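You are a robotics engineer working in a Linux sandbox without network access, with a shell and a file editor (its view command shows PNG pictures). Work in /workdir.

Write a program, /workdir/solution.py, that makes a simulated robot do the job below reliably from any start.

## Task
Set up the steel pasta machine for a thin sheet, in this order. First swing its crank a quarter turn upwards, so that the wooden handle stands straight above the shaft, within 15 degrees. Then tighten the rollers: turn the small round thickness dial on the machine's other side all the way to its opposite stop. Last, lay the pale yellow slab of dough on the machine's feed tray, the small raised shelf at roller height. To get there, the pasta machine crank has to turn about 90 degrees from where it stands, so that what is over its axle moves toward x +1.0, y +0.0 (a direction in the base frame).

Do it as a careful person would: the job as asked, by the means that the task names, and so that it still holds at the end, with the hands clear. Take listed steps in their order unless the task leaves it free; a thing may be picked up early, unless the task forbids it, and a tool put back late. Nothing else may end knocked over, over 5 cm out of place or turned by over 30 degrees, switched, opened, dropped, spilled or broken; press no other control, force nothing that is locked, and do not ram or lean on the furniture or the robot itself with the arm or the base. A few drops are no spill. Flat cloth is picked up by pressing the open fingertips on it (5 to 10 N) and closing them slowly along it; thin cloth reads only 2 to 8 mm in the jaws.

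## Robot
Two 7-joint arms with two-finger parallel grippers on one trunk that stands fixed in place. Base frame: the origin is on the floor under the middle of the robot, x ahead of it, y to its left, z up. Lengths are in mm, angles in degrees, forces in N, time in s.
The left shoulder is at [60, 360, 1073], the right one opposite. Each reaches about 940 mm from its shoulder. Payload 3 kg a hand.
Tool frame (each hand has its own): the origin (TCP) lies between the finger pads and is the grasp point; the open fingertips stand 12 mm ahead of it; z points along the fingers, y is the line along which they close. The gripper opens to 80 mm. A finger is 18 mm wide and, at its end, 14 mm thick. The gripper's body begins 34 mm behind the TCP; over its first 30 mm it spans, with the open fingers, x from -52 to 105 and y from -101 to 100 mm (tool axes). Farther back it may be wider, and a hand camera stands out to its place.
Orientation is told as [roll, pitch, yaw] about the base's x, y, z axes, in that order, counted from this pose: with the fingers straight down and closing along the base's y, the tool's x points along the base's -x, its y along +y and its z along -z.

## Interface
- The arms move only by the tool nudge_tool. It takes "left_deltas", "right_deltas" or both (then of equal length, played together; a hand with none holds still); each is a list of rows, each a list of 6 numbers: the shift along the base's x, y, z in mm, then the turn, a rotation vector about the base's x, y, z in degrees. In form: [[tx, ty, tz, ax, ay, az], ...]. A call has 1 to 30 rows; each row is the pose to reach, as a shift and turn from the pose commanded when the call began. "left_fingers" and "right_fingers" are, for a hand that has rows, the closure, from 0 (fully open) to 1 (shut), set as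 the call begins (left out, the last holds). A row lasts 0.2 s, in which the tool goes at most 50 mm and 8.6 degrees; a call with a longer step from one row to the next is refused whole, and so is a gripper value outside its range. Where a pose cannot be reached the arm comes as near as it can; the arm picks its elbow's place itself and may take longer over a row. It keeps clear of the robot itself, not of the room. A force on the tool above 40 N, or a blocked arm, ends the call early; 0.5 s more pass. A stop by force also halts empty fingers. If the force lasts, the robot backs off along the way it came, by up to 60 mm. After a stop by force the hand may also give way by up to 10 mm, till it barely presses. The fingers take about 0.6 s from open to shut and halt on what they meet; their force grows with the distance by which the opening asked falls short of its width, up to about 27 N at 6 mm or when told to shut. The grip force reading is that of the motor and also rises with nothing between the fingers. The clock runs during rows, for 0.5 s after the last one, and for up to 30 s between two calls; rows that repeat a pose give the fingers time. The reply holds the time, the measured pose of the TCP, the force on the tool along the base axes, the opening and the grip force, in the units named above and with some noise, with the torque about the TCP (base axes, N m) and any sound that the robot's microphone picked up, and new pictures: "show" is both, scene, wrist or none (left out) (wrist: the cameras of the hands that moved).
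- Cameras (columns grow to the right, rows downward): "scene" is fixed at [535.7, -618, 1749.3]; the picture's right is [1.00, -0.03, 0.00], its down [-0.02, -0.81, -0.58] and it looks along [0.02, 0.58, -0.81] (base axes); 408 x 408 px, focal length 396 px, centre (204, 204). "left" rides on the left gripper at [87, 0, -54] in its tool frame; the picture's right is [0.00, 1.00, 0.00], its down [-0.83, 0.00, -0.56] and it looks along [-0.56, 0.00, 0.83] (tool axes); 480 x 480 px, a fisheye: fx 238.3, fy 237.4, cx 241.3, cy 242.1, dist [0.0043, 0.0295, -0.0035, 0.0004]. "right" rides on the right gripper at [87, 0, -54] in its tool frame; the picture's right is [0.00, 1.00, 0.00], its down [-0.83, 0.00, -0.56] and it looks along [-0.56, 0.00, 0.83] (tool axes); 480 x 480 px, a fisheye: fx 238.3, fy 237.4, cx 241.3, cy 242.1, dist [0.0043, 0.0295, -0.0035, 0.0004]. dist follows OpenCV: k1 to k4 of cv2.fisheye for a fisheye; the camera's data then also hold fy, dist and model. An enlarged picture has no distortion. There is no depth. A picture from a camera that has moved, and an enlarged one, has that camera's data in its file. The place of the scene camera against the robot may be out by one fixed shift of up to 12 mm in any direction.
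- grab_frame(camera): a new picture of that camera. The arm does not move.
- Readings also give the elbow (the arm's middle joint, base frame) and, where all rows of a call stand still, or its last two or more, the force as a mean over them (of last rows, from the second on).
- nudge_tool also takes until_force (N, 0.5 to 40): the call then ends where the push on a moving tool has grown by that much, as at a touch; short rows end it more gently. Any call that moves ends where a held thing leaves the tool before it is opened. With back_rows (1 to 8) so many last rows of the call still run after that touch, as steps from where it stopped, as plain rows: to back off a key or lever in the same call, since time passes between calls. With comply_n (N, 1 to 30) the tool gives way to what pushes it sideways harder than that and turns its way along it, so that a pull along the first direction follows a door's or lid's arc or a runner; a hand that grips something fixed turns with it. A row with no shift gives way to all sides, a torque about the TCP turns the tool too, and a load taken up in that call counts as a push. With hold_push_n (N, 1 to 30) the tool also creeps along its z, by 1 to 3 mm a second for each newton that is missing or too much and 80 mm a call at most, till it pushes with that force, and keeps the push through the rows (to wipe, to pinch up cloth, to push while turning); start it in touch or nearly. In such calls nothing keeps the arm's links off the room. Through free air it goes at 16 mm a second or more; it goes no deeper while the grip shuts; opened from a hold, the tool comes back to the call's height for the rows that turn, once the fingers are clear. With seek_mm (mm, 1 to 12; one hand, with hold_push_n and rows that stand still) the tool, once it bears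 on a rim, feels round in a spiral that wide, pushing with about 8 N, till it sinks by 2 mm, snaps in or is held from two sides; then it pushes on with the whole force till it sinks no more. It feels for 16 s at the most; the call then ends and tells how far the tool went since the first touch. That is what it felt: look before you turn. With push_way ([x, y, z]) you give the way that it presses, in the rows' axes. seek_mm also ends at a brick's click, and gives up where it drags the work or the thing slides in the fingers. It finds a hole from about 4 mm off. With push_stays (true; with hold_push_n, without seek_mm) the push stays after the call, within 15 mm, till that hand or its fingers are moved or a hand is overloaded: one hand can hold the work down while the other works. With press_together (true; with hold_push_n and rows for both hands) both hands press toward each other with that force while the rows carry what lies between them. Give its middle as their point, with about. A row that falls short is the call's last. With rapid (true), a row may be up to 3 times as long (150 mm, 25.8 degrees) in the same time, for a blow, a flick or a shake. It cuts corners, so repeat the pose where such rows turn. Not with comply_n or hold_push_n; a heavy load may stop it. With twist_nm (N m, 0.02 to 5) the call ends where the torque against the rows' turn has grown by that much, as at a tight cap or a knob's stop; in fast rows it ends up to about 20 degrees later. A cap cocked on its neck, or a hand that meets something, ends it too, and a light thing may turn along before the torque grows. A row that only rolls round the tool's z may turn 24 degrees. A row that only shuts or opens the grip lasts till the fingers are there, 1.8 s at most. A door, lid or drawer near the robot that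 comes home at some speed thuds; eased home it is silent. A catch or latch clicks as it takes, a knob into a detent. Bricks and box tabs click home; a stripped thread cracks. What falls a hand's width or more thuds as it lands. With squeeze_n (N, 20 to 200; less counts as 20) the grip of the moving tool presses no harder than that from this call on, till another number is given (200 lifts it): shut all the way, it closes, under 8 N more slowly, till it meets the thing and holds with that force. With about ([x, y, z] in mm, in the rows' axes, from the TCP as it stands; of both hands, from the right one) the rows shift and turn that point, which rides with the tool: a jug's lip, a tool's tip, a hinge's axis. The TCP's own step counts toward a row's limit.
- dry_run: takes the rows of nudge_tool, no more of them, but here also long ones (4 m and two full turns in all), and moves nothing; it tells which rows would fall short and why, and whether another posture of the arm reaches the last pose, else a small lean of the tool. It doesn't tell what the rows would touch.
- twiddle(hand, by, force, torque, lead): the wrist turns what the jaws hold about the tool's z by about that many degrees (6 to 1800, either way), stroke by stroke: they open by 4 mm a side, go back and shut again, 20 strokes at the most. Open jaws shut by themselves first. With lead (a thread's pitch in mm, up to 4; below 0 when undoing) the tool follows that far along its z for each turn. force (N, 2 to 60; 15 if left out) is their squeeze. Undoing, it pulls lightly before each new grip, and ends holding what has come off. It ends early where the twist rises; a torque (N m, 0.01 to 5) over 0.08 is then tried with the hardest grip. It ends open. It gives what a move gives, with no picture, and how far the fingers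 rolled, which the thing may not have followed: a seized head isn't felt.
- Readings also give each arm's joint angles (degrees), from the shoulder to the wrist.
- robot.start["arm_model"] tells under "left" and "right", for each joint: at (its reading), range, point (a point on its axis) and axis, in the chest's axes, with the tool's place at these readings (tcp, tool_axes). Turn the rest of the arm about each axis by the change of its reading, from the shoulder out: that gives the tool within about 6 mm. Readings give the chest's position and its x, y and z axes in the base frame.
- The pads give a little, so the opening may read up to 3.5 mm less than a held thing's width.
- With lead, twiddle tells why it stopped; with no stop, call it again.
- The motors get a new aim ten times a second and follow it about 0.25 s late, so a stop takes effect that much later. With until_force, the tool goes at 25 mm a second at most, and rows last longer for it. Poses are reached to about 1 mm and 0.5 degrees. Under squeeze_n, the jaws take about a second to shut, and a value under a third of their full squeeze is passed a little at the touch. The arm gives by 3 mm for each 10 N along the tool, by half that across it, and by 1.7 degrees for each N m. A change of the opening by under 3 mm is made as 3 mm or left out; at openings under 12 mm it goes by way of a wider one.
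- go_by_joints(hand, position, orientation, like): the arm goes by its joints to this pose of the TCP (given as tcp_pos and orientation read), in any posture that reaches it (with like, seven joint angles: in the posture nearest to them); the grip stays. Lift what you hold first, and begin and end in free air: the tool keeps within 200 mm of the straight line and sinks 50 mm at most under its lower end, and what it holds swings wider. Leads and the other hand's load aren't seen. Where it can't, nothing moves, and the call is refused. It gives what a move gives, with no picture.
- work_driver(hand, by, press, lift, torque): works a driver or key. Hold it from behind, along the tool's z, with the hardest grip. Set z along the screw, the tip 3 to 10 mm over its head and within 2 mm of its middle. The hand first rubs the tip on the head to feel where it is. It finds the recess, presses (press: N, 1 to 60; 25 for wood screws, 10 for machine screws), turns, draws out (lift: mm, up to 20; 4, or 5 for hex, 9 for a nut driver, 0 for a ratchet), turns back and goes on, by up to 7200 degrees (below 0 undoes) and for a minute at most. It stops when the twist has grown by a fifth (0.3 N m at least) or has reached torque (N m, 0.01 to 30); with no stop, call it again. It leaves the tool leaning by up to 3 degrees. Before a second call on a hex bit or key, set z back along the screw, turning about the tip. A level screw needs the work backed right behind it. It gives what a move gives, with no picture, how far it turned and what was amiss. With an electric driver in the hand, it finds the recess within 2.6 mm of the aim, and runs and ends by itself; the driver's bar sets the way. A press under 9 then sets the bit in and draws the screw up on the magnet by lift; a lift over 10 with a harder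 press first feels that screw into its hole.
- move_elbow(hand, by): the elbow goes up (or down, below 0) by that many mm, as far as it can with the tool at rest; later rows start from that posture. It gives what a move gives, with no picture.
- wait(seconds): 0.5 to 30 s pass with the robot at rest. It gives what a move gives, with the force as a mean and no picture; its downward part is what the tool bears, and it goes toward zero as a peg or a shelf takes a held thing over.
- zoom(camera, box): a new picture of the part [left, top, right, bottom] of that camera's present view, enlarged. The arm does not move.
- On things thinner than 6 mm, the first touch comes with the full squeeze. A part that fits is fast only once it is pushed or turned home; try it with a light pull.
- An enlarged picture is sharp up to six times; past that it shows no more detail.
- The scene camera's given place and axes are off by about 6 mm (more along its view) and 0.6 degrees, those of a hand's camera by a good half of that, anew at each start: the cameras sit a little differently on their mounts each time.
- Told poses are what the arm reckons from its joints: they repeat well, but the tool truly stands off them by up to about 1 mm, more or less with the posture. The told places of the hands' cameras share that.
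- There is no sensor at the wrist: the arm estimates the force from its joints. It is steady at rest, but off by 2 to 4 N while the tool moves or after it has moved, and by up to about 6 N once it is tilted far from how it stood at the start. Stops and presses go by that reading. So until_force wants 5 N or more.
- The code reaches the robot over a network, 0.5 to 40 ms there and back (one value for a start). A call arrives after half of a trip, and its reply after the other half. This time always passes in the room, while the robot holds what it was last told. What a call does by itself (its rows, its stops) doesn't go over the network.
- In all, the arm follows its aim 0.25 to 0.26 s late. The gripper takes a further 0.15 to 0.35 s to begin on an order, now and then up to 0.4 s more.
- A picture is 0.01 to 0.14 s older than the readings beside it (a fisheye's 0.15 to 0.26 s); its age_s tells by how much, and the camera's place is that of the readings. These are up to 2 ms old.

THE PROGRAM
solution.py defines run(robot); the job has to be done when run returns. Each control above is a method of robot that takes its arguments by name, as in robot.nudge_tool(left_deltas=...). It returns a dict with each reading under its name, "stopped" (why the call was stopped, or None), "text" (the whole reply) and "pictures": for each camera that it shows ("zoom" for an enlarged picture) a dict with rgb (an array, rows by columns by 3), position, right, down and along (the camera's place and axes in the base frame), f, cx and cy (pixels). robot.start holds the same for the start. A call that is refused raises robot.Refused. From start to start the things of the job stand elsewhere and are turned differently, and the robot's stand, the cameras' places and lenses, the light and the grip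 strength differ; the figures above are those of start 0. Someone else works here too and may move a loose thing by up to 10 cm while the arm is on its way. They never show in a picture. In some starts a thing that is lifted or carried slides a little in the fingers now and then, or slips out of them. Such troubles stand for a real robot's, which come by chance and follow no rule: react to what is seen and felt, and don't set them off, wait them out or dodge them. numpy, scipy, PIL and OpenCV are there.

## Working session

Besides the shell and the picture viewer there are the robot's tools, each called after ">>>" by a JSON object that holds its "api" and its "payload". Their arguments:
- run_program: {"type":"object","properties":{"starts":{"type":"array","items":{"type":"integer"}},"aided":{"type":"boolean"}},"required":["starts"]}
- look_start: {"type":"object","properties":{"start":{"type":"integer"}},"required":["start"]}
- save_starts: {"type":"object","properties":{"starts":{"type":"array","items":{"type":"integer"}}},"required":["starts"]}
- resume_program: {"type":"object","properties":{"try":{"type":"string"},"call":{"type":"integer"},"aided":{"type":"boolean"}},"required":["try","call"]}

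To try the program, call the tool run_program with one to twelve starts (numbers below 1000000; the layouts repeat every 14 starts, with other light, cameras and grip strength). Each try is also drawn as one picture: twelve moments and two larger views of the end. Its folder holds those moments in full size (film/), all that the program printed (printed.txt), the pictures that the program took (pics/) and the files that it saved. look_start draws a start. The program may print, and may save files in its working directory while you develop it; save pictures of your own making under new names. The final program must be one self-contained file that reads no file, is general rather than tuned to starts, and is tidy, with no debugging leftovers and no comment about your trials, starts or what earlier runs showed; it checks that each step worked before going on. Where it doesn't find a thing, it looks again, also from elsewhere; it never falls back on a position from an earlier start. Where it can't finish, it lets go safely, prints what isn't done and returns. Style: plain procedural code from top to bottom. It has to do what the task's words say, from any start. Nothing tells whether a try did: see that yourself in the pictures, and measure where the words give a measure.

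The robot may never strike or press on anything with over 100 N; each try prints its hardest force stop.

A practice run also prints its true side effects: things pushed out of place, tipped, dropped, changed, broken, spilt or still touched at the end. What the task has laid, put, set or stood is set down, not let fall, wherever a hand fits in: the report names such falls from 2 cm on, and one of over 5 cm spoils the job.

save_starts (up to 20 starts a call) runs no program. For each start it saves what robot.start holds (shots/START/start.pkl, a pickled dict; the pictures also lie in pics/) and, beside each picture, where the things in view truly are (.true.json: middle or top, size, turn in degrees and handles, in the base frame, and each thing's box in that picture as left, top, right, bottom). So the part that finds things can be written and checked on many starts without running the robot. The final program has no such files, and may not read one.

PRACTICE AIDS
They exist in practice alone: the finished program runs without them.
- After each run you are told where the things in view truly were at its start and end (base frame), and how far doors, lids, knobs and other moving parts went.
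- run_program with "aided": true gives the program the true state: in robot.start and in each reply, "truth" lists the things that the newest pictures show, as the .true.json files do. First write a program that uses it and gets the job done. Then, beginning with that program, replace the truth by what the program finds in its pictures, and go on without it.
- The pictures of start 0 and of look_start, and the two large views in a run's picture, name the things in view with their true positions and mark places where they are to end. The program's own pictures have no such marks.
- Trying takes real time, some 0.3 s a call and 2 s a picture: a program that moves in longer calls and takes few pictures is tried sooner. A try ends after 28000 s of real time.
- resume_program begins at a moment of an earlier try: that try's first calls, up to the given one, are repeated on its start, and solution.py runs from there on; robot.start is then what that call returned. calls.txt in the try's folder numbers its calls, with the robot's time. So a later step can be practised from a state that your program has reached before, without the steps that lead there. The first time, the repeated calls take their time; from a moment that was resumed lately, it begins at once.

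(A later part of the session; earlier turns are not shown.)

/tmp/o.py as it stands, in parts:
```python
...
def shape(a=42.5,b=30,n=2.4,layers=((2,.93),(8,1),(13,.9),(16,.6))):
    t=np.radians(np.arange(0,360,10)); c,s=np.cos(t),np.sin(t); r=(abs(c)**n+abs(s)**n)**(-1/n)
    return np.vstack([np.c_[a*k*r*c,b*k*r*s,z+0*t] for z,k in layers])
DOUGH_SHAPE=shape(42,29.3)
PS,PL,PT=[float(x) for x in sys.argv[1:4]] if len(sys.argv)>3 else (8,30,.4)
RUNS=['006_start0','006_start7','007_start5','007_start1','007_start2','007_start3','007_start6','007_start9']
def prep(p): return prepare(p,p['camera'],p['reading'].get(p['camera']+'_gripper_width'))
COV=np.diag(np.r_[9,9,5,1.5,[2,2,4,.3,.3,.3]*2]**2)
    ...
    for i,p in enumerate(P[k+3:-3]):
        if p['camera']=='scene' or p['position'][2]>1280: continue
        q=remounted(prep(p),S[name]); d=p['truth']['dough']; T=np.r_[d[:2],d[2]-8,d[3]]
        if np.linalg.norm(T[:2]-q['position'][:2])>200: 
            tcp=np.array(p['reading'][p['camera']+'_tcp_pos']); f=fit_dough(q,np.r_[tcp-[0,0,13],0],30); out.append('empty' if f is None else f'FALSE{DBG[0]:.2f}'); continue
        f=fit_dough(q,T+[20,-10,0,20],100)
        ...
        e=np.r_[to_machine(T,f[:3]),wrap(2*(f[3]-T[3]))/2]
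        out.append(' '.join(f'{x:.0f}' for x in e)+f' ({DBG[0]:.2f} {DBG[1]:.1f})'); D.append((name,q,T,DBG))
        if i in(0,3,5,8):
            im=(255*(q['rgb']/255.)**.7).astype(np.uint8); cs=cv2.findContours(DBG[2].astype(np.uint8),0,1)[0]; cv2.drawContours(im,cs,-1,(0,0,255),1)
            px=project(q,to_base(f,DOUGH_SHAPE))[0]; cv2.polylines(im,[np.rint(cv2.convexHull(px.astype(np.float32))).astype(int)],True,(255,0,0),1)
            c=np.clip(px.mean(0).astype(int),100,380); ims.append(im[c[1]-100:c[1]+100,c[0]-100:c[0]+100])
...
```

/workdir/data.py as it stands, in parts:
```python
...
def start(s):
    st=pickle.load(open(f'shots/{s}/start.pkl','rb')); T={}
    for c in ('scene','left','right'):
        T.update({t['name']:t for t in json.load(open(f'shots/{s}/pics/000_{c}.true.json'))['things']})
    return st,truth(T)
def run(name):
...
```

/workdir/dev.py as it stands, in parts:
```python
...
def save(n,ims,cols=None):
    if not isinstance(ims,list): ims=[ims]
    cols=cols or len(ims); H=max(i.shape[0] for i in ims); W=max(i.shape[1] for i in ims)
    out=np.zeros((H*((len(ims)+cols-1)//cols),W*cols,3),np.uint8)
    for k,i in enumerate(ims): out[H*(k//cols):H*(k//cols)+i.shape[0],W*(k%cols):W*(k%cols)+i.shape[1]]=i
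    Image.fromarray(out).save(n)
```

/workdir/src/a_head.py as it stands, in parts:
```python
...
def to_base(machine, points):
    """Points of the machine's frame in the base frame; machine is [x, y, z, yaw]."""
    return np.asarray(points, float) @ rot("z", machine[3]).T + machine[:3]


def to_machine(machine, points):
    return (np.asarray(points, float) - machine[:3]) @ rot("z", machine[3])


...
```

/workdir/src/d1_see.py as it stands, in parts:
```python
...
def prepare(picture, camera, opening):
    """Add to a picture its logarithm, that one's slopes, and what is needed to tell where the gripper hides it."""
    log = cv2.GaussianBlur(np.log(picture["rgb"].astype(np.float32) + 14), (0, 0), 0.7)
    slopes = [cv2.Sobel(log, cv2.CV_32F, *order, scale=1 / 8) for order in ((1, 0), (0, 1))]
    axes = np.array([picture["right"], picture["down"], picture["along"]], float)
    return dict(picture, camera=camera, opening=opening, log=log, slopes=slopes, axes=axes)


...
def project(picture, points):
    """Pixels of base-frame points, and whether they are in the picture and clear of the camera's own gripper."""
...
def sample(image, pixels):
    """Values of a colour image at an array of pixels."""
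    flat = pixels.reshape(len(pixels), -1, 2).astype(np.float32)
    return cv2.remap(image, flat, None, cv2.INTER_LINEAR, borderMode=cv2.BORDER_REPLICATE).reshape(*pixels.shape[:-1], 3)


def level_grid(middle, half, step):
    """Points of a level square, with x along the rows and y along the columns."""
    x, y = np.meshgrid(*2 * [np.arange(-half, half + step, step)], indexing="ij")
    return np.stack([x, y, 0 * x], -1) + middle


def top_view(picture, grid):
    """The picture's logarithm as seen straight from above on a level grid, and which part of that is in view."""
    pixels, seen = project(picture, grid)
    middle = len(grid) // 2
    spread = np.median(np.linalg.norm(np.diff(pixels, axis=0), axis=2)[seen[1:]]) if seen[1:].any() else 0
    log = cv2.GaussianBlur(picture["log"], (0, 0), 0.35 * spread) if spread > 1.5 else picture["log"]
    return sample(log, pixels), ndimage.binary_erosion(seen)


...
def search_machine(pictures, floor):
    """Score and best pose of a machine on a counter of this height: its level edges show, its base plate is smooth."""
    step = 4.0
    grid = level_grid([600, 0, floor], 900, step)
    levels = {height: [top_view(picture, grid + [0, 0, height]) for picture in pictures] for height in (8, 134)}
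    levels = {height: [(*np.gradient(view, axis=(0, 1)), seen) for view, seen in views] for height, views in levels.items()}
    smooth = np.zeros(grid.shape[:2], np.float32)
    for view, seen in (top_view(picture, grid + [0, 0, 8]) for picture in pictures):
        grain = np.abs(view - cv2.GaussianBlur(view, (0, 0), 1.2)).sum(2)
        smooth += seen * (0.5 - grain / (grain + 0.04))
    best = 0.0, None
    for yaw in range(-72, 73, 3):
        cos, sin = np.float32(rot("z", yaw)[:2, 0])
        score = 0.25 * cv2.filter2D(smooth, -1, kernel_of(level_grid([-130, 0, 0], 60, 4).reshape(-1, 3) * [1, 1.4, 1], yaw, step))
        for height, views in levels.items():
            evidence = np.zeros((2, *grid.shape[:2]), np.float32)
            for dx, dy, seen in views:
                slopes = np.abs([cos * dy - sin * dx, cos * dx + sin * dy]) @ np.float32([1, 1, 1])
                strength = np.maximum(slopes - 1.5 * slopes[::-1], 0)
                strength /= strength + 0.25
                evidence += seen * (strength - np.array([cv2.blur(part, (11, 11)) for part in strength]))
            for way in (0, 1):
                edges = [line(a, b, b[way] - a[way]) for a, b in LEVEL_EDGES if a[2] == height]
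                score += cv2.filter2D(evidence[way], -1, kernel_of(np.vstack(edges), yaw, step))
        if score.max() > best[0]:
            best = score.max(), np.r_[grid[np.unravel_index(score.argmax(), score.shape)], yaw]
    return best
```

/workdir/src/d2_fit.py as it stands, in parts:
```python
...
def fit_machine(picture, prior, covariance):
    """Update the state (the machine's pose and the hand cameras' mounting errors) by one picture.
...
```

View /workdir/v/d_fit.png

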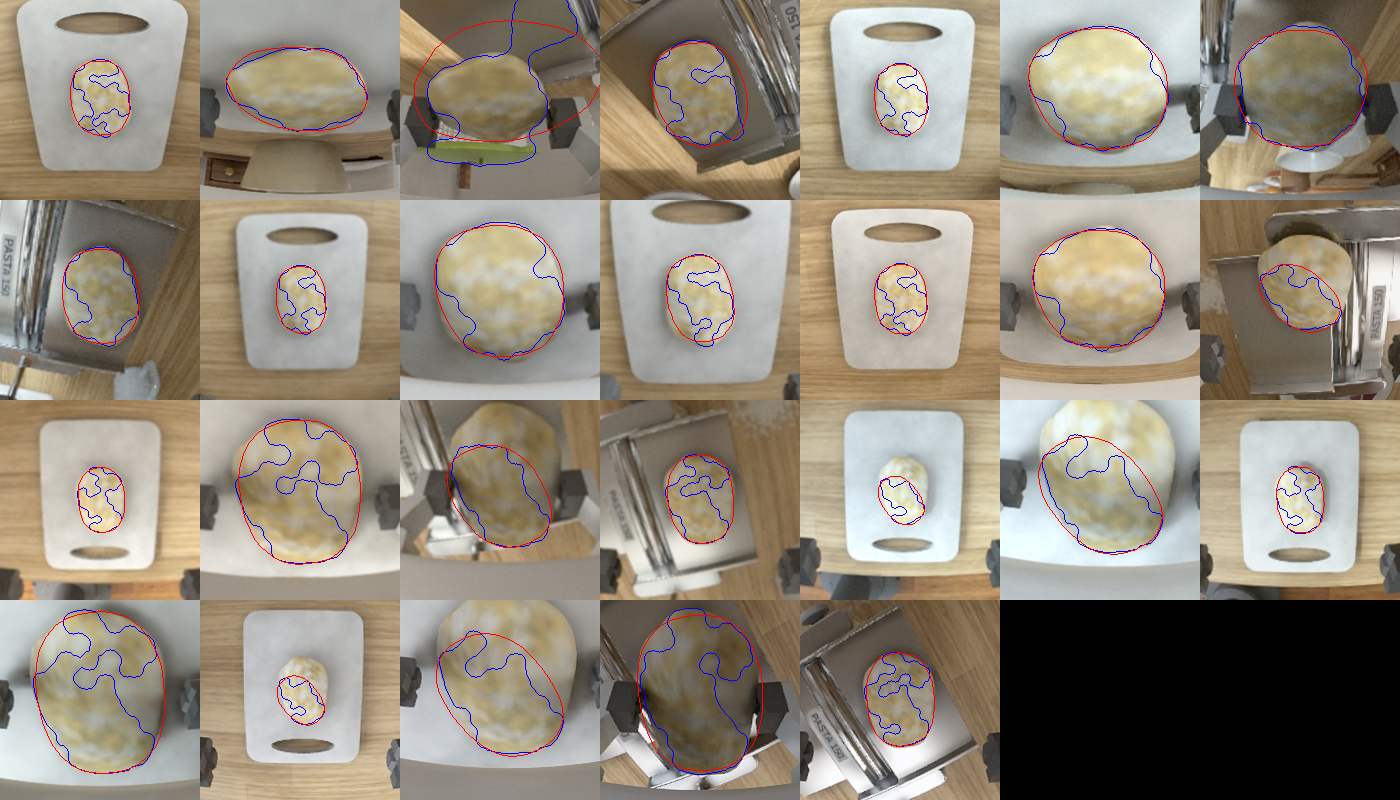

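```bash
cd /workdir; cat > src/d4_dough.py <<'E'


# ---------------------------------------------------------------- finding the dough

def yellowness(picture):
    """How much more yellow than wood, steel and white things each pixel is."""
    yellow = cv2.GaussianBlur(picture["log"] @ np.float32([-1.5, 2.5, -1]), (0, 0), 1)
    return yellow - np.median(yellow[100:300, 100:380])


def yellow_spots(picture, grid):
    """On a level grid with 3 mm steps, how much each point looks like the middle of the dough (up to 1)."""
    pixels, seen = project(picture, grid)
    yellow = sample(yellowness(picture), pixels)
    yellow = np.where(yellow < 0.7, np.clip(yellow / 0.15, 0, 1), -1) * seen
    radius = np.linalg.norm(level_grid([0, 0, 0], 66, 3), axis=2)
    core, ring = radius < 28, (radius > 48) & (radius < 66)
    return cv2.filter2D(yellow, -1, core / core.sum()) - 1.5 * cv2.filter2D(np.abs(yellow), -1, ring / ring.sum())


def outline_scores(picture, yellow, poses, scale):
    """For poses of the dough, how well its outline runs along an edge with the more yellow side within (up to 1)."""
    turns = Rotation.from_euler("z", poses[:, 3:], degrees=True).as_matrix()
    layers = project(picture, np.einsum("nij,lkj->nlki", turns, DOUGH_SHAPE) + poses[:, None, None, :3])[0]
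    normals = (np.roll(layers[:, 1], 1, 1) - np.roll(layers[:, 1], -1, 1))[..., ::-1] * [1, -1]
    normals /= np.linalg.norm(normals, axis=2, keepdims=True) + 1e-9
    outline = np.take_along_axis(layers, (layers * normals[:, None]).sum(3, keepdims=True).argmax(1, keepdims=True), 1)
    beside = outline[:, 0, :, None] + normals[:, :, None] * np.array([-7, -3.5, -1.5, -0.5, 0.5, 1.5, 3.5, 7])[:, None] / scale
    step = sample(yellow, beside) @ [0.5, 0.5, 0, 0, 0, 0, -0.5, -0.5]
    edge = np.abs(np.diff(sample(picture["log"], beside[:, :, 2:6]), axis=2)).mean(3).max(2)
    return (PY * np.tanh(step / 0.1) + (1 - PY) * edge / (edge + PE)).mean(1)


def fit_dough(picture, guess, reach):
    """The dough ([x, y, floor, heading of its length]) within reach of a guess, or None if it does not show there."""
    grid = level_grid(guess[:3] + [0, 0, 12], reach + 66, 3)
    spots = np.where(np.linalg.norm(grid[..., :2] - guess[:2], axis=2) <= reach, yellow_spots(picture, grid), 0)
    if spots.max() < 0.15:
        return None
    spot = grid[np.unravel_index(spots.argmax(), spots.shape)]
    ray = (spot - picture["position"]) / (spot - picture["position"])[2]
    scale = np.linalg.norm(spot - picture["position"]) / picture["f"]
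    spread = np.array([[6, 0, 0, 0], [0, 6, 0, 0], [*(8 * ray), 0], [0, 0, 0, 30]])
    yellow = cv2.GaussianBlur(yellowness(picture), (0, 0), 1.2 / scale)
    random = np.random.default_rng(0)
    poses = np.array([[*spot[:2], guess[2], heading] for heading in np.arange(0, 180, 4.5)])
    for count, size in ((40, 1), (20, 0.4), (12, 0.2), (12, 0.1)):
        poses = np.repeat(poses, count, 0) + size * random.normal(size=(40 * count, 4)) @ spread
        scores = outline_scores(picture, yellow, poses, scale) - 0.01 * np.abs(poses[:, 2] - guess[2]) / 8
        poses = poses[np.argsort(-scores)[:40]]
    global DBG; DBG=(spots.max(), scores.max())
    return poses[0] if scores.max() > 0.0 else None
E
python3 - <<'E'
s=open('src/d1_see.py').read()
s=s.replace('''    """Values of a colour image at an array of pixels."""
    flat = pixels.reshape(len(pixels), -1, 2).astype(np.float32)
    return cv2.remap(image, flat, None, cv2.INTER_LINEAR, borderMode=cv2.BORDER_REPLICATE).reshape(*pixels.shape[:-1], 3)''','''    """Values of an image at an array of pixels."""
    flat = pixels.reshape(len(pixels), -1, 2).astype(np.float32)
    values = cv2.remap(image, flat, None, cv2.INTER_LINEAR, borderMode=cv2.BORDER_REPLICATE)
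    return values.reshape(pixels.shape[:-1] + image.shape[2:])''').replace("    middle = len(grid) // 2\n","")
open('src/d1_see.py','w').write(s)
s=open('/tmp/o.py').read()
s=s.replace("return np.vstack([np.c_","return np.array([np.c_").replace("PS,PL,PT=[float(x) for x in sys.argv[1:4]] if len(sys.argv)>3 else (8,30,.4)","PY,PE=[float(x) for x in sys.argv[1:3]] if len(sys.argv)>2 else (.5,.05)")
s=s.replace("; cs=cv2.findContours(DBG[2].astype(np.uint8),0,1)[0]; cv2.drawContours(im,cs,-1,(0,0,255),1)","").replace("to_base(f,DOUGH_SHAPE))[0]","to_base(f,DOUGH_SHAPE.reshape(-1,3)))[0]").replace("{DBG[1]:.1f}","{DBG[1]:.2f}").replace("FALSE{DBG[0]:.2f}","FALSE{DBG[0]:.2f} {DBG[1]:.2f}")
open('/tmp/o.py','w').write(s)
E
time python3 /tmp/o.py
```

```text
start0 -2 -0 -3 6 (0.64 0.65) | -2 -0 -1 6 (0.64 0.69) | -4 -0 -2 10 (0.67 0.74) | -8 0 -0 2 (0.65 0.80) | -18 -1 -5 13 (0.58 0.85) | -44 10 -25 -42 (0.44 0.68) | -16 1 -2 6 (0.56 0.83) | -3 1 0 8 (0.60 0.75) | -2 1 0 7 (0.46 0.73)
start7 -2 1 -2 5 (0.48 0.58) | -3 1 -1 6 (0.54 0.65) | -2 1 1 9 (0.59 0.70) | -4 -1 -1 16 (0.65 0.79) | -6 -0 -3 6 (0.48 0.82) | -11 -0 -6 4 (0.52 0.74) | -7 -1 -1 11 (0.60 0.82) | -1 0 2 6 (0.60 0.83) | -2 1 2 6 (0.62 0.80)
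start5 -3 0 -1 8 (0.57 0.56) | -2 0 -2 7 (0.59 0.62) | -1 1 -0 9 (0.62 0.69) | -2 0 -1 6 (0.63 0.72) | -2 1 -1 6 (0.58 0.57) | -3 1 -4 6 (0.60 0.63) | -1 1 0 6 (0.62 0.68) | -2 0 -1 7 (0.63 0.72) | -5 0 -5 10 (0.51 0.73) | -3 1 -2 0 (0.55 0.71) | -4 2 -3 2 (0.55 0.72) | 0 3 2 6 (0.57 0.78) | -0 3 4 7 (0.62 0.80)
start1 -2 0 -2 7 (0.56 0.63) | -4 1 -3 6 (0.61 0.67) | -3 1 0 6 (0.64 0.71) | -5 2 -1 5 (0.64 0.78) | -8 -1 -5 7 (0.55 0.79) | -2 1 -5 13 (0.44 0.72) | -2 1 -3 13 (0.51 0.77) | 3 1 -8 37 (0.52 0.69) | 7 -3 -10 -80 (0.51 0.75) | 21 4 -22 -24 (0.45 0.73) | 24 5 -22 -13 (0.50 0.73) | 24 3 -24 -23 (0.50 0.70) | 0 -0 2 7 (0.57 0.75) | 1 -0 2 8 (0.53 0.76)
start2 0 -0 -2 6 (0.55 0.55) | -0 -1 -1 6 (0.58 0.60) | -0 1 -0 14 (0.59 0.63) | 1 1 -0 7 (0.63 0.68) | 3 -0 -6 7 (0.51 0.73) | 1 -0 -7 6 (0.54 0.74) | 1 -0 -6 6 (0.58 0.74) | -3 -0 0 7 (0.57 0.74) | -2 0 0 6 (0.56 0.71)
start3 3 -1 0 5 (0.54 0.54) | 4 -0 0 5 (0.51 0.55) | 3 0 1 8 (0.57 0.63) | 3 1 1 7 (0.62 0.70) | 4 0 -8 7 (0.51 0.51) | empty | empty | empty | empty
start6 1 0 1 10 (0.43 0.53) | 1 1 1 8 (0.44 0.54) | 1 0 1 8 (0.59 0.66) | 0 1 2 8 (0.62 0.70) | 2 1 -5 9 (0.41 0.51) | empty | empty | empty | FALSE0.18 0.55
start9 -2 2 1 7 (0.55 0.58) | -1 1 1 7 (0.57 0.63) | -0 1 0 4 (0.61 0.67) | -1 2 1 9 (0.60 0.68) | 0 1 -2 3 (0.44 0.71) | 2 1 -3 5 (0.47 0.74) | 1 1 -2 1 (0.51 0.76) | -2 2 2 6 (0.63 0.83) | -2 2 0 7 (0.63 0.80)
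real	0m13.857s
user	0m12.699s
sys	0m1.519s
```

View /workdir/v/d_fit.png

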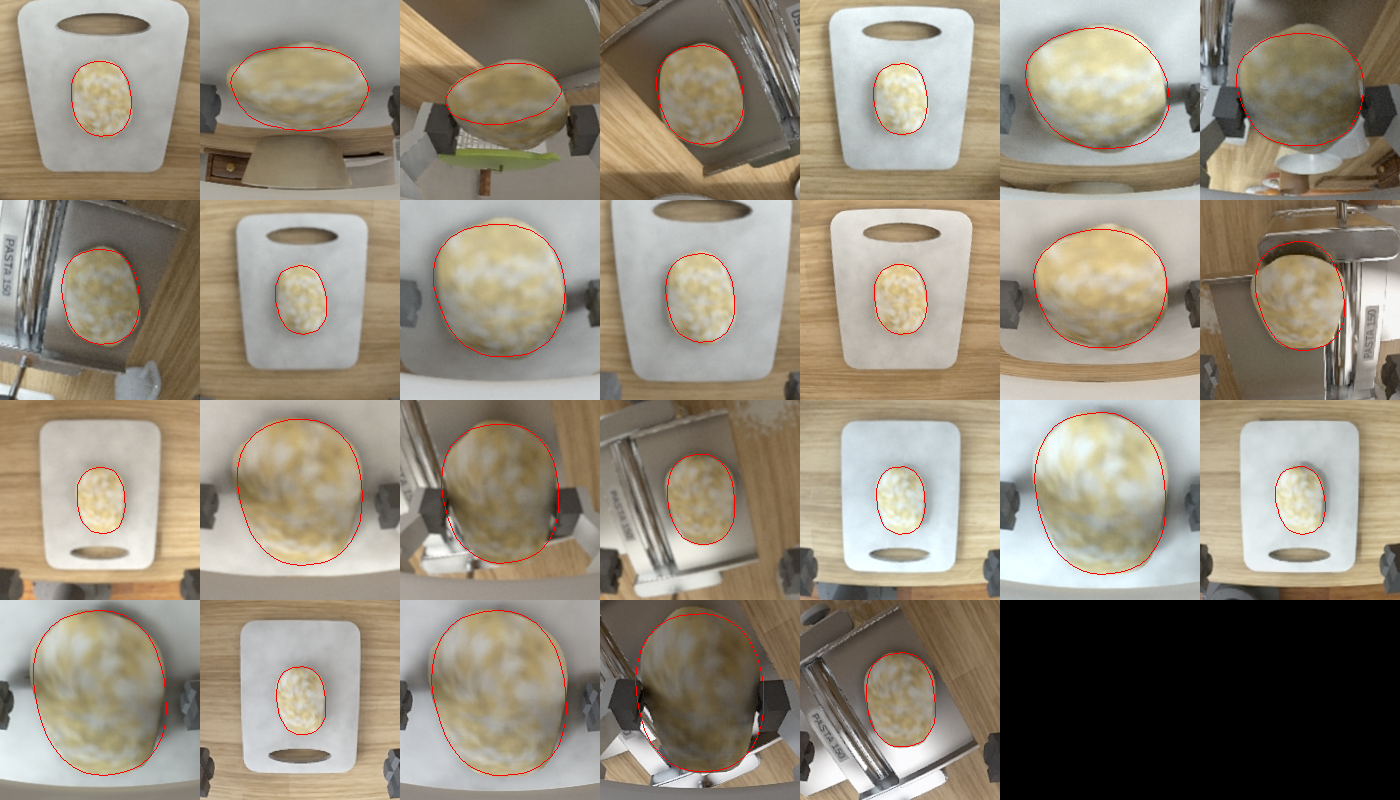

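```bash
cd /workdir; cat >> src/d4_dough.py <<'E'


def search_dough(pictures, machine):
    """Places on the counter or on the machine where the pictures show something like the dough, likeliest first."""
    found = []
    for middle, half in (([-60, -100, 6], 660), ([20, 0, 132], 180)):
        grid = level_grid(to_base(machine, middle) + [0, 0, 12], half, 3)
        spots = sum(np.clip(yellow_spots(picture, grid), 0, 1) for picture in pictures)
        peaks = (spots == ndimage.maximum_filter(spots, 31)) & (spots > 0.12)
        found += [(score, np.r_[place - [0, 0, 12], machine[3]]) for score, place in zip(spots[peaks], grid[peaks])]
    global DB2; DB2=sorted([s for s,_ in found])[::-1]
    return [dough for _, dough in sorted(found, key=lambda entry: -entry[0])]
E
cat > /tmp/p.py <<'E'
exec(open('/tmp/o.py').read().split("if __name__")[0])
def show(tag,pics,T):
    t=time.time(); F=search_dough(pics,T['machine']); d=T['dough']
    print(tag,[(round(float(s),2),np.round(to_machine(T['machine'],f[:3])).astype(int).tolist()) for s,f in zip(DB2[:3],F)],np.round(to_machine(T['machine'],d[:3])).astype(int).tolist())
for s in range(20):
    st,T=start(s); show(s,[prepare(st['pictures'][c],c,80) for c in('scene','left','right')],T)
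for n in RUNS:
    P=run(n)
    for i,p in enumerate(P):
        if p['camera']=='scene' and i>0: show(n[4:],[prep(q) for q in P[i:i+3]],p['truth'])
E
time python3 /tmp/p.py
```

```text
0 [(1.72, [-63, -382, 6]), (0.5, [-474, 107, 6]), (0.4, [-264, 233, 6])] [-65, -380, 19]
1 [(1.58, [-72, -382, 6]), (0.43, [-420, 185, 6]), (0.38, [-54, 374, 6])] [-65, -380, 19]
2 [(1.4, [-81, -379, 6]), (0.35, [396, -379, 6]), (0.33, [-360, 59, 6])] [-65, -380, 19]
3 [(0.9, [-66, -394, 6]), (0.37, [54, 200, 6]), (0.36, [399, -262, 6])] [-65, -380, 19]
4 [(0.8, [-63, -391, 6]), (0.46, [-162, -112, 6]), (0.28, [393, -373, 6])] [-65, -380, 19]
5 [(1.06, [-62, -382, 6]), (0.33, [76, -215, 6]), (0.29, [349, -289, 6])] [-65, -380, 19]
6 [(0.94, [-72, -382, 6]), (0.44, [-168, -463, 6]), (0.38, [45, -637, 6])] [-65, -380, 19]
7 [(1.35, [-66, -391, 6]), (0.77, [398, -248, 6]), (0.44, [163, -365, 6])] [-65, -380, 19]
8 [(1.59, [-69, -382, 6]), (0.54, [-417, 338, 6]), (0.46, [-201, 371, 6])] [-65, -380, 19]
9 [(1.68, [-72, -382, 6]), (0.77, [288, -286, 6]), (0.4, [-174, 47, 6])] [-65, -380, 19]
10 [(1.21, [-60, -382, 6]), (0.52, [-160, -48, 132]), (0.34, [71, -24, 132])] [-65, -380, 19]
11 [(0.91, [-66, -382, 6]), (0.46, [-162, -493, 6]), (0.34, [-171, -127, 6])] [-65, -380, 19]
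12 [(1.2, [-66, -385, 6]), (0.39, [-177, -469, 6]), (0.28, [-309, 17, 6])] [-65, -380, 19]
13 [(1.12, [-63, -382, 6]), (0.64, [-261, 239, 6]), (0.33, [-375, -448, 6])] [-65, -380, 19]
14 [(1.74, [-69, -376, 6]), (0.36, [327, -283, 6]), (0.35, [-324, -388, 6])] [-65, -380, 19]
15 [(0.87, [-78, -382, 6]), (0.43, [-168, -508, 6]), (0.4, [-99, -625, 6])] [-65, -380, 19]
16 [(1.45, [-75, -385, 6]), (0.42, [-165, 452, 6]), (0.42, [-171, -130, 6])] [-65, -380, 19]
17 [(1.59, [-63, -373, 6]), (0.36, [-276, -634, 6]), (0.35, [384, -244, 6])] [-65, -380, 19]
18 [(1.25, [-72, -376, 6]), (0.62, [-162, -493, 6]), (0.46, [-171, -268, 6])] [-65, -380, 19]
19 [(1.0, [-77, -380, 6]), (0.4, [-236, -5, 6]), (0.38, [-626, 174, 6])] [-65, -380, 19]
start0 [(1.61, [-63, -385, 6]), (0.35, [-387, 173, 6]), (0.35, [-453, 11, 6])] [-65, -381, 19]
start0 [(0.45, [87, 92, 6]), (0.44, [44, 0, 132]), (0.36, [-384, 176, 6])] [49, -1, 140]
start7 [(0.92, [-64, -393, 6]), (0.41, [165, -367, 6]), (0.4, [400, -255, 6])] [-64, -381, 19]
start7 [(1.25, [41, -4, 132]), (0.56, [139, -96, 6]), (0.42, [402, -253, 6])] [49, -1, 140]
start5 [(0.95, [-60, -384, 6]), (0.67, [-182, 53, 132]), (0.43, [99, -38, 6])] [-65, -380, 19]
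start5 [(0.94, [-56, -384, 6]), (0.63, [-182, 53, 132]), (0.46, [88, -36, 6])] [-63, -380, 19]
start5 [(1.19, [48, -15, 132]), (0.53, [-182, 53, 132]), (0.52, [158, 157, 6])] [48, 0, 140]
start1 [(1.7, [-69, -379, 6]), (0.39, [-420, 185, 6]), (0.35, [-159, -697, 6])] [-65, -380, 19]
start1 [(1.01, [23, -51, 132]), (0.63, [-3, -82, 6]), (0.41, [-420, 185, 6])] [26, -47, 147]
start1 [(0.91, [41, 3, 132]), (0.75, [18, -31, 6]), (0.4, [-420, 185, 6])] [50, -3, 140]
start2 [(1.35, [-81, -379, 6]), (0.34, [-360, 77, 6]), (0.33, [-177, -481, 6])] [-66, -381, 19]
start2 [(0.88, [26, 0, 132]), (0.51, [-27, 23, 6]), (0.34, [-360, 56, 6])] [49, -1, 140]
start3 [(1.15, [-69, -388, 6]), (0.31, [-165, -40, 6]), (0.29, [408, -259, 6])] [-65, -380, 19]
start3 [(1.09, [-69, -388, 6]), (0.33, [405, -259, 6]), (0.31, [-168, -52, 6])] [-65, -381, 19]
start6 [(0.61, [-72, -388, 6]), (0.52, [-93, -538, 6]), (0.38, [-171, -466, 6])] [-65, -380, 19]
start6 [(0.59, [-72, -388, 6]), (0.51, [-93, -538, 6]), (0.4, [-171, -466, 6])] [-65, -380, 19]
start9 [(1.58, [-83, -382, 6]), (0.7, [288, -295, 6]), (0.36, [485, 344, 6])] [-70, -380, 19]
start9 [(1.29, [44, 0, 132]), (0.66, [81, -81, 6]), (0.64, [288, -295, 6])] [48, 0, 140]
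real	0m6.941s
user	0m6.794s
sys	0m0.401s
```

```bash
cd /workdir; python3 - <<'E'
s=open('src/d4_dough.py').read()
a=s.index("    yellow = sample(yellowness(picture), pixels)"); b=s.index("def outline_scores")
s=s[:a]+'''    yellow = sample(yellowness(picture), pixels)
    yellow = np.clip(yellow / 0.15, -0.3, 1.3) * (seen & (yellow < 0.6))
    radius = np.linalg.norm(level_grid([0, 0, 0], 66, 3), axis=2)
    core, ring = radius < 28, abs(radius - 62) < 2
    around = cv2.dilate(cv2.GaussianBlur(yellow, (0, 0), 4), ring.astype(np.uint8))
    return (cv2.filter2D(yellow, -1, core / core.sum()) - np.maximum(around, 0)) * seen


'''+s[b:]
open('src/d4_dough.py','w').write(s)
E
time python3 /tmp/p.py | cut -c1-90; python3 /tmp/o.py | sed 's/[-0-9]* [-0-9]* [-0-9]* [-0-9]* (//g; s/ 0\.[0-9]*)//g'
```

```text
0 [(1.66, [-69, -382, 6]), (0.39, [-417, 137, 6]), (0.3, [351, -295, 6])] [-65, -380, 19]
1 [(1.7, [-72, -382, 6]), (0.33, [-16, -42, 132]), (0.31, [399, -421, 6])] [-65, -380, 19]
2 [(1.39, [-78, -379, 6]), (0.31, [399, -382, 6]), (0.29, [-147, 2, 6])] [-65, -380, 19]
3 [(0.95, [-69, -394, 6]), (0.28, [405, -262, 6]), (0.25, [75, 203, 6])] [-65, -380, 19]
4 [(0.98, [-66, -394, 6]), (0.29, [29, -171, 132]), (0.27, [396, -373, 6])] [-65, -380, 19
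5 [(1.07, [-58, -382, 6]), (0.28, [349, -289, 6]), (0.22, [216, 494, 6])] [-65, -380, 19]
6 [(1.39, [-72, -379, 6]), (0.22, [-393, -169, 6]), (0.16, [381, -343, 6])] [-65, -380, 19
7 [(1.5, [-68, -388, 6]), (0.65, [398, -253, 6]), (0.36, [142, -369, 6])] [-65, -380, 19]
8 [(1.59, [-72, -382, 6]), (0.26, [387, -409, 6]), (0.26, [-426, 266, 6])] [-65, -380, 19]
9 [(1.78, [-69, -382, 6]), (0.69, [288, -289, 6]), (0.38, [600, 389, 6])] [-65, -380, 19]
10 [(1.49, [-63, -382, 6]), (0.31, [74, -6, 132]), (0.19, [-160, -48, 132])] [-65, -380, 1
11 [(0.86, [-81, -382, 6]), (0.23, [-234, -37, 6]), (0.22, [-139, 174, 132])] [-65, -380, 
12 [(1.3, [-66, -385, 6]), (0.16, [20, -177, 132]), (0.15, [129, -373, 6])] [-65, -380, 19
13 [(1.42, [-69, -385, 6]), (0.74, [-261, 236, 6]), (0.39, [-160, -180, 132])] [-65, -380,
14 [(1.73, [-69, -376, 6]), (0.35, [-537, -388, 6]), (0.27, [336, -283, 6])] [-65, -380, 1
15 [(0.83, [-81, -382, 6]), (0.23, [-144, -496, 6]), (0.22, [600, 221, 6])] [-65, -380, 19
16 [(1.51, [-72, -385, 6]), (0.48, [-165, 464, 6]), (0.21, [-171, -250, 6])] [-65, -380, 1
17 [(1.43, [-69, -373, 6]), (0.34, [390, -250, 6]), (0.28, [194, -180, 132])] [-65, -380, 
18 [(1.7, [-78, -376, 6]), (0.44, [-162, -496, 6]), (0.3, [-453, -151, 6])] [-65, -380, 19
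19 [(0.96, [-75, -378, 6]), (0.27, [-376, -60, 6]), (0.24, [-633, 188, 6])] [-65, -380, 19
start0 [(1.61, [-69, -385, 6]), (0.33, [-702, 524, 6]), (0.31, [-453, 5, 6])] [-65, -381, 
start0 [(0.37, [-699, 509, 6]), (0.35, [44, 0, 132]), (0.34, [93, 116, 6])] [49, -1, 140]
start7 [(1.56, [-66, -391, 6]), (0.4, [398, -253, 6]), (0.28, [152, -376, 6])] [-64, -381,
start7 [(1.08, [43, 2, 132]), (0.42, [405, -251, 6]), (0.38, [150, -115, 6])] [49, -1, 140
start5 [(0.99, [-56, -384, 6]), (0.62, [-179, 51, 132]), (0.31, [360, -287, 6])] [-65, -38
start5 [(0.98, [-56, -384, 6]), (0.6, [-179, 51, 132]), (0.26, [78, -30, 6])] [-63, -380, 
start5 [(1.03, [52, -15, 132]), (0.51, [-179, 51, 132]), (0.39, [165, 172, 6])] [48, 0, 14
start1 [(1.7, [-69, -379, 6]), (0.53, [555, 209, 6]), (0.2, [-142, 69, 132])] [-65, -380, 
start1 [(0.92, [29, -54, 132]), (0.57, [-6, -88, 6]), (0.53, [558, 209, 6])] [26, -47, 147
start1 [(0.87, [38, -6, 132]), (0.61, [21, -37, 6]), (0.55, [552, 212, 6])] [50, -3, 140]
start2 [(1.45, [-81, -379, 6]), (0.26, [396, -379, 6]), (0.2, [138, -226, 6])] [-66, -381,
start2 [(1.05, [29, 3, 132]), (0.55, [-27, 20, 6]), (0.32, [249, -34, 6])] [49, -1, 140]
start3 [(1.34, [-69, -388, 6]), (0.32, [-162, -46, 6]), (0.26, [-687, 38, 6])] [-65, -380,
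start3 [(1.28, [-69, -388, 6]), (0.32, [405, -262, 6]), (0.32, [-165, -43, 6])] [-65, -381
start6 [(0.69, [-72, -385, 6]), (0.27, [-393, -172, 6]), (0.26, [-145, 177, 132])] [-65, -
start6 [(0.67, [-72, -385, 6]), (0.26, [-393, -169, 6]), (0.26, [-151, 171, 132])] [-65, -
start9 [(1.46, [-80, -382, 6]), (0.6, [288, -295, 6]), (0.14, [221, -651, 6])] [-70, -380,
start9 [(1.21, [47, 0, 132]), (0.6, [84, -79, 6]), (0.52, [288, -295, 6])] [48, 0, 140]
start0 0.65 | 0.67 | 0.70 | 0.62 | 0.61 | 0.25 | 0.55 | 0.56 | 0.42
start7 0.51 | 0.56 | 0.59 | 0.66 | 0.40 | 0.50 | 0.60 | 0.58 | 0.65
start5 0.59 | 0.62 | 0.64 | 0.64 | 0.60 | 0.61 | 0.63 | 0.65 | 0.40 | 0.52 | 0.53 | 0.50 | 0.63
start1 0.60 | 0.64 | 0.67 | 0.66 | 0.51 | 0.34 | 0.24 | 0.49 | 0.49 | 0.39 | 0.37 | 0.44 | 0.58 | 0.54
start2 0.56 | 0.57 | 0.58 | 0.63 | 0.30 | 0.50 | 0.51 | 0.55 | 0.52
start3 0.47 | 0.42 | 0.51 | 0.62 | 0.48 | empty | empty | empty | empty
start6 0.43 | 0.43 | 0.55 | 0.62 | 0.41 | empty | empty | empty | empty
start9 0.55 | 0.58 | 0.62 | 0.60 | 0.40 | 0.43 | 0.44 | 0.62 | 0.64
real	0m6.757s
user	0m6.507s
sys	0m0.450s
```

```bash
cd /workdir; python3 - <<'E'
s=open('src/d1_see.py').read()
s=s.replace('''    """Score and best pose of a machine on a counter of this height: its level edges show, its base plate is smooth."""''','''    """The likeliest pose on a counter of this height, and how many times its score is that of any other place.

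    The machine is known by its level edges and by its smooth base plate.
    """''')
s=s.replace("    best = 0.0, None\n    for yaw in range(-72, 73, 3):","    scores, yaws = [], range(-72, 73, 3)\n    for yaw in yaws:")
s=s.replace('''        if score.max() > best[0]:
            best = score.max(), np.r_[grid[np.unravel_index(score.argmax(), score.shape)], yaw]
    return best
''','''        scores.append(score)
    scores = np.array(scores)
    turn, *cell = np.unravel_index(scores.argmax(), scores.shape)
    place = grid[tuple(cell)]
    return np.r_[place, yaws[turn]], scores.max() / scores[:, np.linalg.norm(grid - place, axis=2) > 60].max()
''')
open('src/d1_see.py','w').write(s)
E
cat > /tmp/q.py <<'E'
exec(open('/tmp/o.py').read().split("if __name__")[0])
print([(round(start(s)[1]['crank']),round(start(s)[1]['dial'])) for s in range(20)])
for n in RUNS:
    P=run(n); s=int(n[9:]); st,T=start(s); A=[prepare(st['pictures'][c],c,80) for c in('scene','left','right')]; B=[prep(p) for p in P[:3]]
    out=[]
    for pics,fl in ((A+B,880),(B,880),(A+B,840),(A+B,800)):
        m,r=search_machine(pics,fl); out.append(f"{np.round(m-T['machine']).astype(int).tolist()} {r:.2f}")
    print(s,*out,sep=' | ')
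E
time python3 /tmp/q.py
```

```text
[(0, 0), (0, 0), (0, 0), (0, 0), (0, 0), (0, 0), (0, 0), (0, 0), (0, 0), (0, 0), (0, 0), (0, 0), (0, 0), (0, 0), (0, 0), (0, 0), (0, 0), (0, 0), (0, 0), (0, 0)]
0 | [6, 0, 0, 0] 2.22 | [6, 8, 0, 3] 2.09 | [22, 44, -40, 3] 1.57 | [42, 84, -80, 3] 1.06
7 | [4, -3, 0, 0] 1.45 | [4, -3, 0, 0] 1.14 | [52, -19, -40, -3] 1.23 | [72, -31, -80, 0] 1.04
5 | [7, -9, 0, 0] 1.55 | [7, -9, 0, 0] 1.50 | [51, 3, -40, -3] 1.11 | [103, 43, -80, 0] 1.01
1 | [1, 3, 0, 0] 2.35 | [1, 3, 0, 0] 2.47 | [17, -5, -40, -3] 1.01 | [-483, 35, -80, 0] 1.02
2 | [-17, 7, 0, 0] 1.65 | [-5, 3, 0, -3] 1.36 | [-41, -209, -40, 0] 1.00 | [-649, 247, -80, 69] 1.02
3 | [1, -12, 0, 0] 2.16 | [1, -12, 0, 0] 2.37 | [-7, -24, -40, 0] 1.56 | [-19, -28, -80, -3] 1.45
6 | [-7, -2, 0, 0] 2.47 | [-7, 2, 0, 0] 2.29 | [17, 14, -40, 0] 1.09 | [-555, -78, -80, 0] 1.01
9 | [0, -2, 0, 0] 2.73 | [0, -2, 0, 0] 2.76 | [0, -22, -40, 0] 1.41 | [-4, -42, -80, -3] 1.23
real	2m15.023s
user	1m48.884s
sys	0m26.186s
```

```bash
cd /workdir; cat > /tmp/r.py <<'E'
exec(open('/tmp/o.py').read().split("if __name__")[0])
LOOSE=np.diag(np.r_[10,10,0,2.5,np.zeros(12)]**2)
rng=np.random.default_rng(1); rows=[]
for name in RUNS:
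    P=run(name); k=[i for i,p in enumerate(P) if p['camera']=='scene'][1]; V=P[3:k]
    state=np.r_[V[0]['truth']['machine'],np.zeros(12)]; cov=COV.copy()
    for i,p in enumerate(V):
        if i and prep(p)['opening']<60 and prep(V[i-1])['opening']<60: cov=cov+np.diag(np.r_[1.5,1.5,0,.4,np.zeros(12)]**2)
        T=p['truth']['machine']; p=prep(p)
        for d in (0,8,18,40,80):
            a=rng.uniform(0,7); off=np.r_[d*np.cos(a),d*np.sin(a),0,rng.normal()*d/10,np.zeros(12)]
            s1,_,q1=fit_machine(p,state+off,cov); s2,_,q2=fit_machine(p,state+off,cov+LOOSE)
            rows.append((i,d,q1,np.linalg.norm(s1[:2]-T[:2]),q2,np.linalg.norm(s2[:2]-T[:2])))
        state,cov,q=fit_machine(p,state,cov)
R=np.array(rows); np.save('/tmp/R.npy',R)
for d in (0,8,18,40,80):
    r=R[R[:,1]==d]; print(d,'tight q',np.round(np.percentile(r[:,2],[0,10,50,90,100]),2),'err',np.round(np.percentile(r[:,3],[50,90,100]),1),'loose q',np.round(np.percentile(r[:,4],[0,10,50,90,100]),2),'err',np.round(np.percentile(r[:,5],[50,90,100]),1),'gain',np.round(np.percentile(r[:,4]-r[:,2],[0,10,50,90,100]),2))
E
time python3 /tmp/r.py
```

```text
0 tight q [0.25 0.31 0.39 0.45 0.47] err [2.  3.2 7.4] loose q [0.25 0.32 0.4  0.45 0.47] err [2.7 5.7 9.2] gain [-0.03 -0.    0.    0.01  0.04]
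8 tight q [0.07 0.2  0.36 0.43 0.45] err [ 5.8  9.7 13.9] loose q [0.24 0.32 0.4  0.45 0.47] err [2.7 5.8 7.8] gain [-0.01  0.    0.03  0.17  0.23]
18 tight q [-0.    0.07  0.16  0.3   0.42] err [17.5 20.8 28.8] loose q [0.23 0.32 0.4  0.45 0.47] err [2.7 5.8 8.4] gain [-0.    0.11  0.24  0.32  0.41]
40 tight q [-0.08 -0.01  0.06  0.18  0.42] err [39.8 42.3 49.5] loose q [0.04 0.11 0.27 0.42 0.46] err [ 8.9 44.2 72.3] gain [-0.    0.02  0.18  0.39  0.44]
80 tight q [-0.07 -0.03  0.02  0.06  0.19] err [79.8 82.7 99.1] loose q [-0.01  0.02  0.06  0.14  0.28] err [ 78.8  93.2 103.7] gain [-0.01  0.    0.05  0.11  0.2 ]
real	2m2.328s
user	3m59.675s
sys	0m1.241s
```

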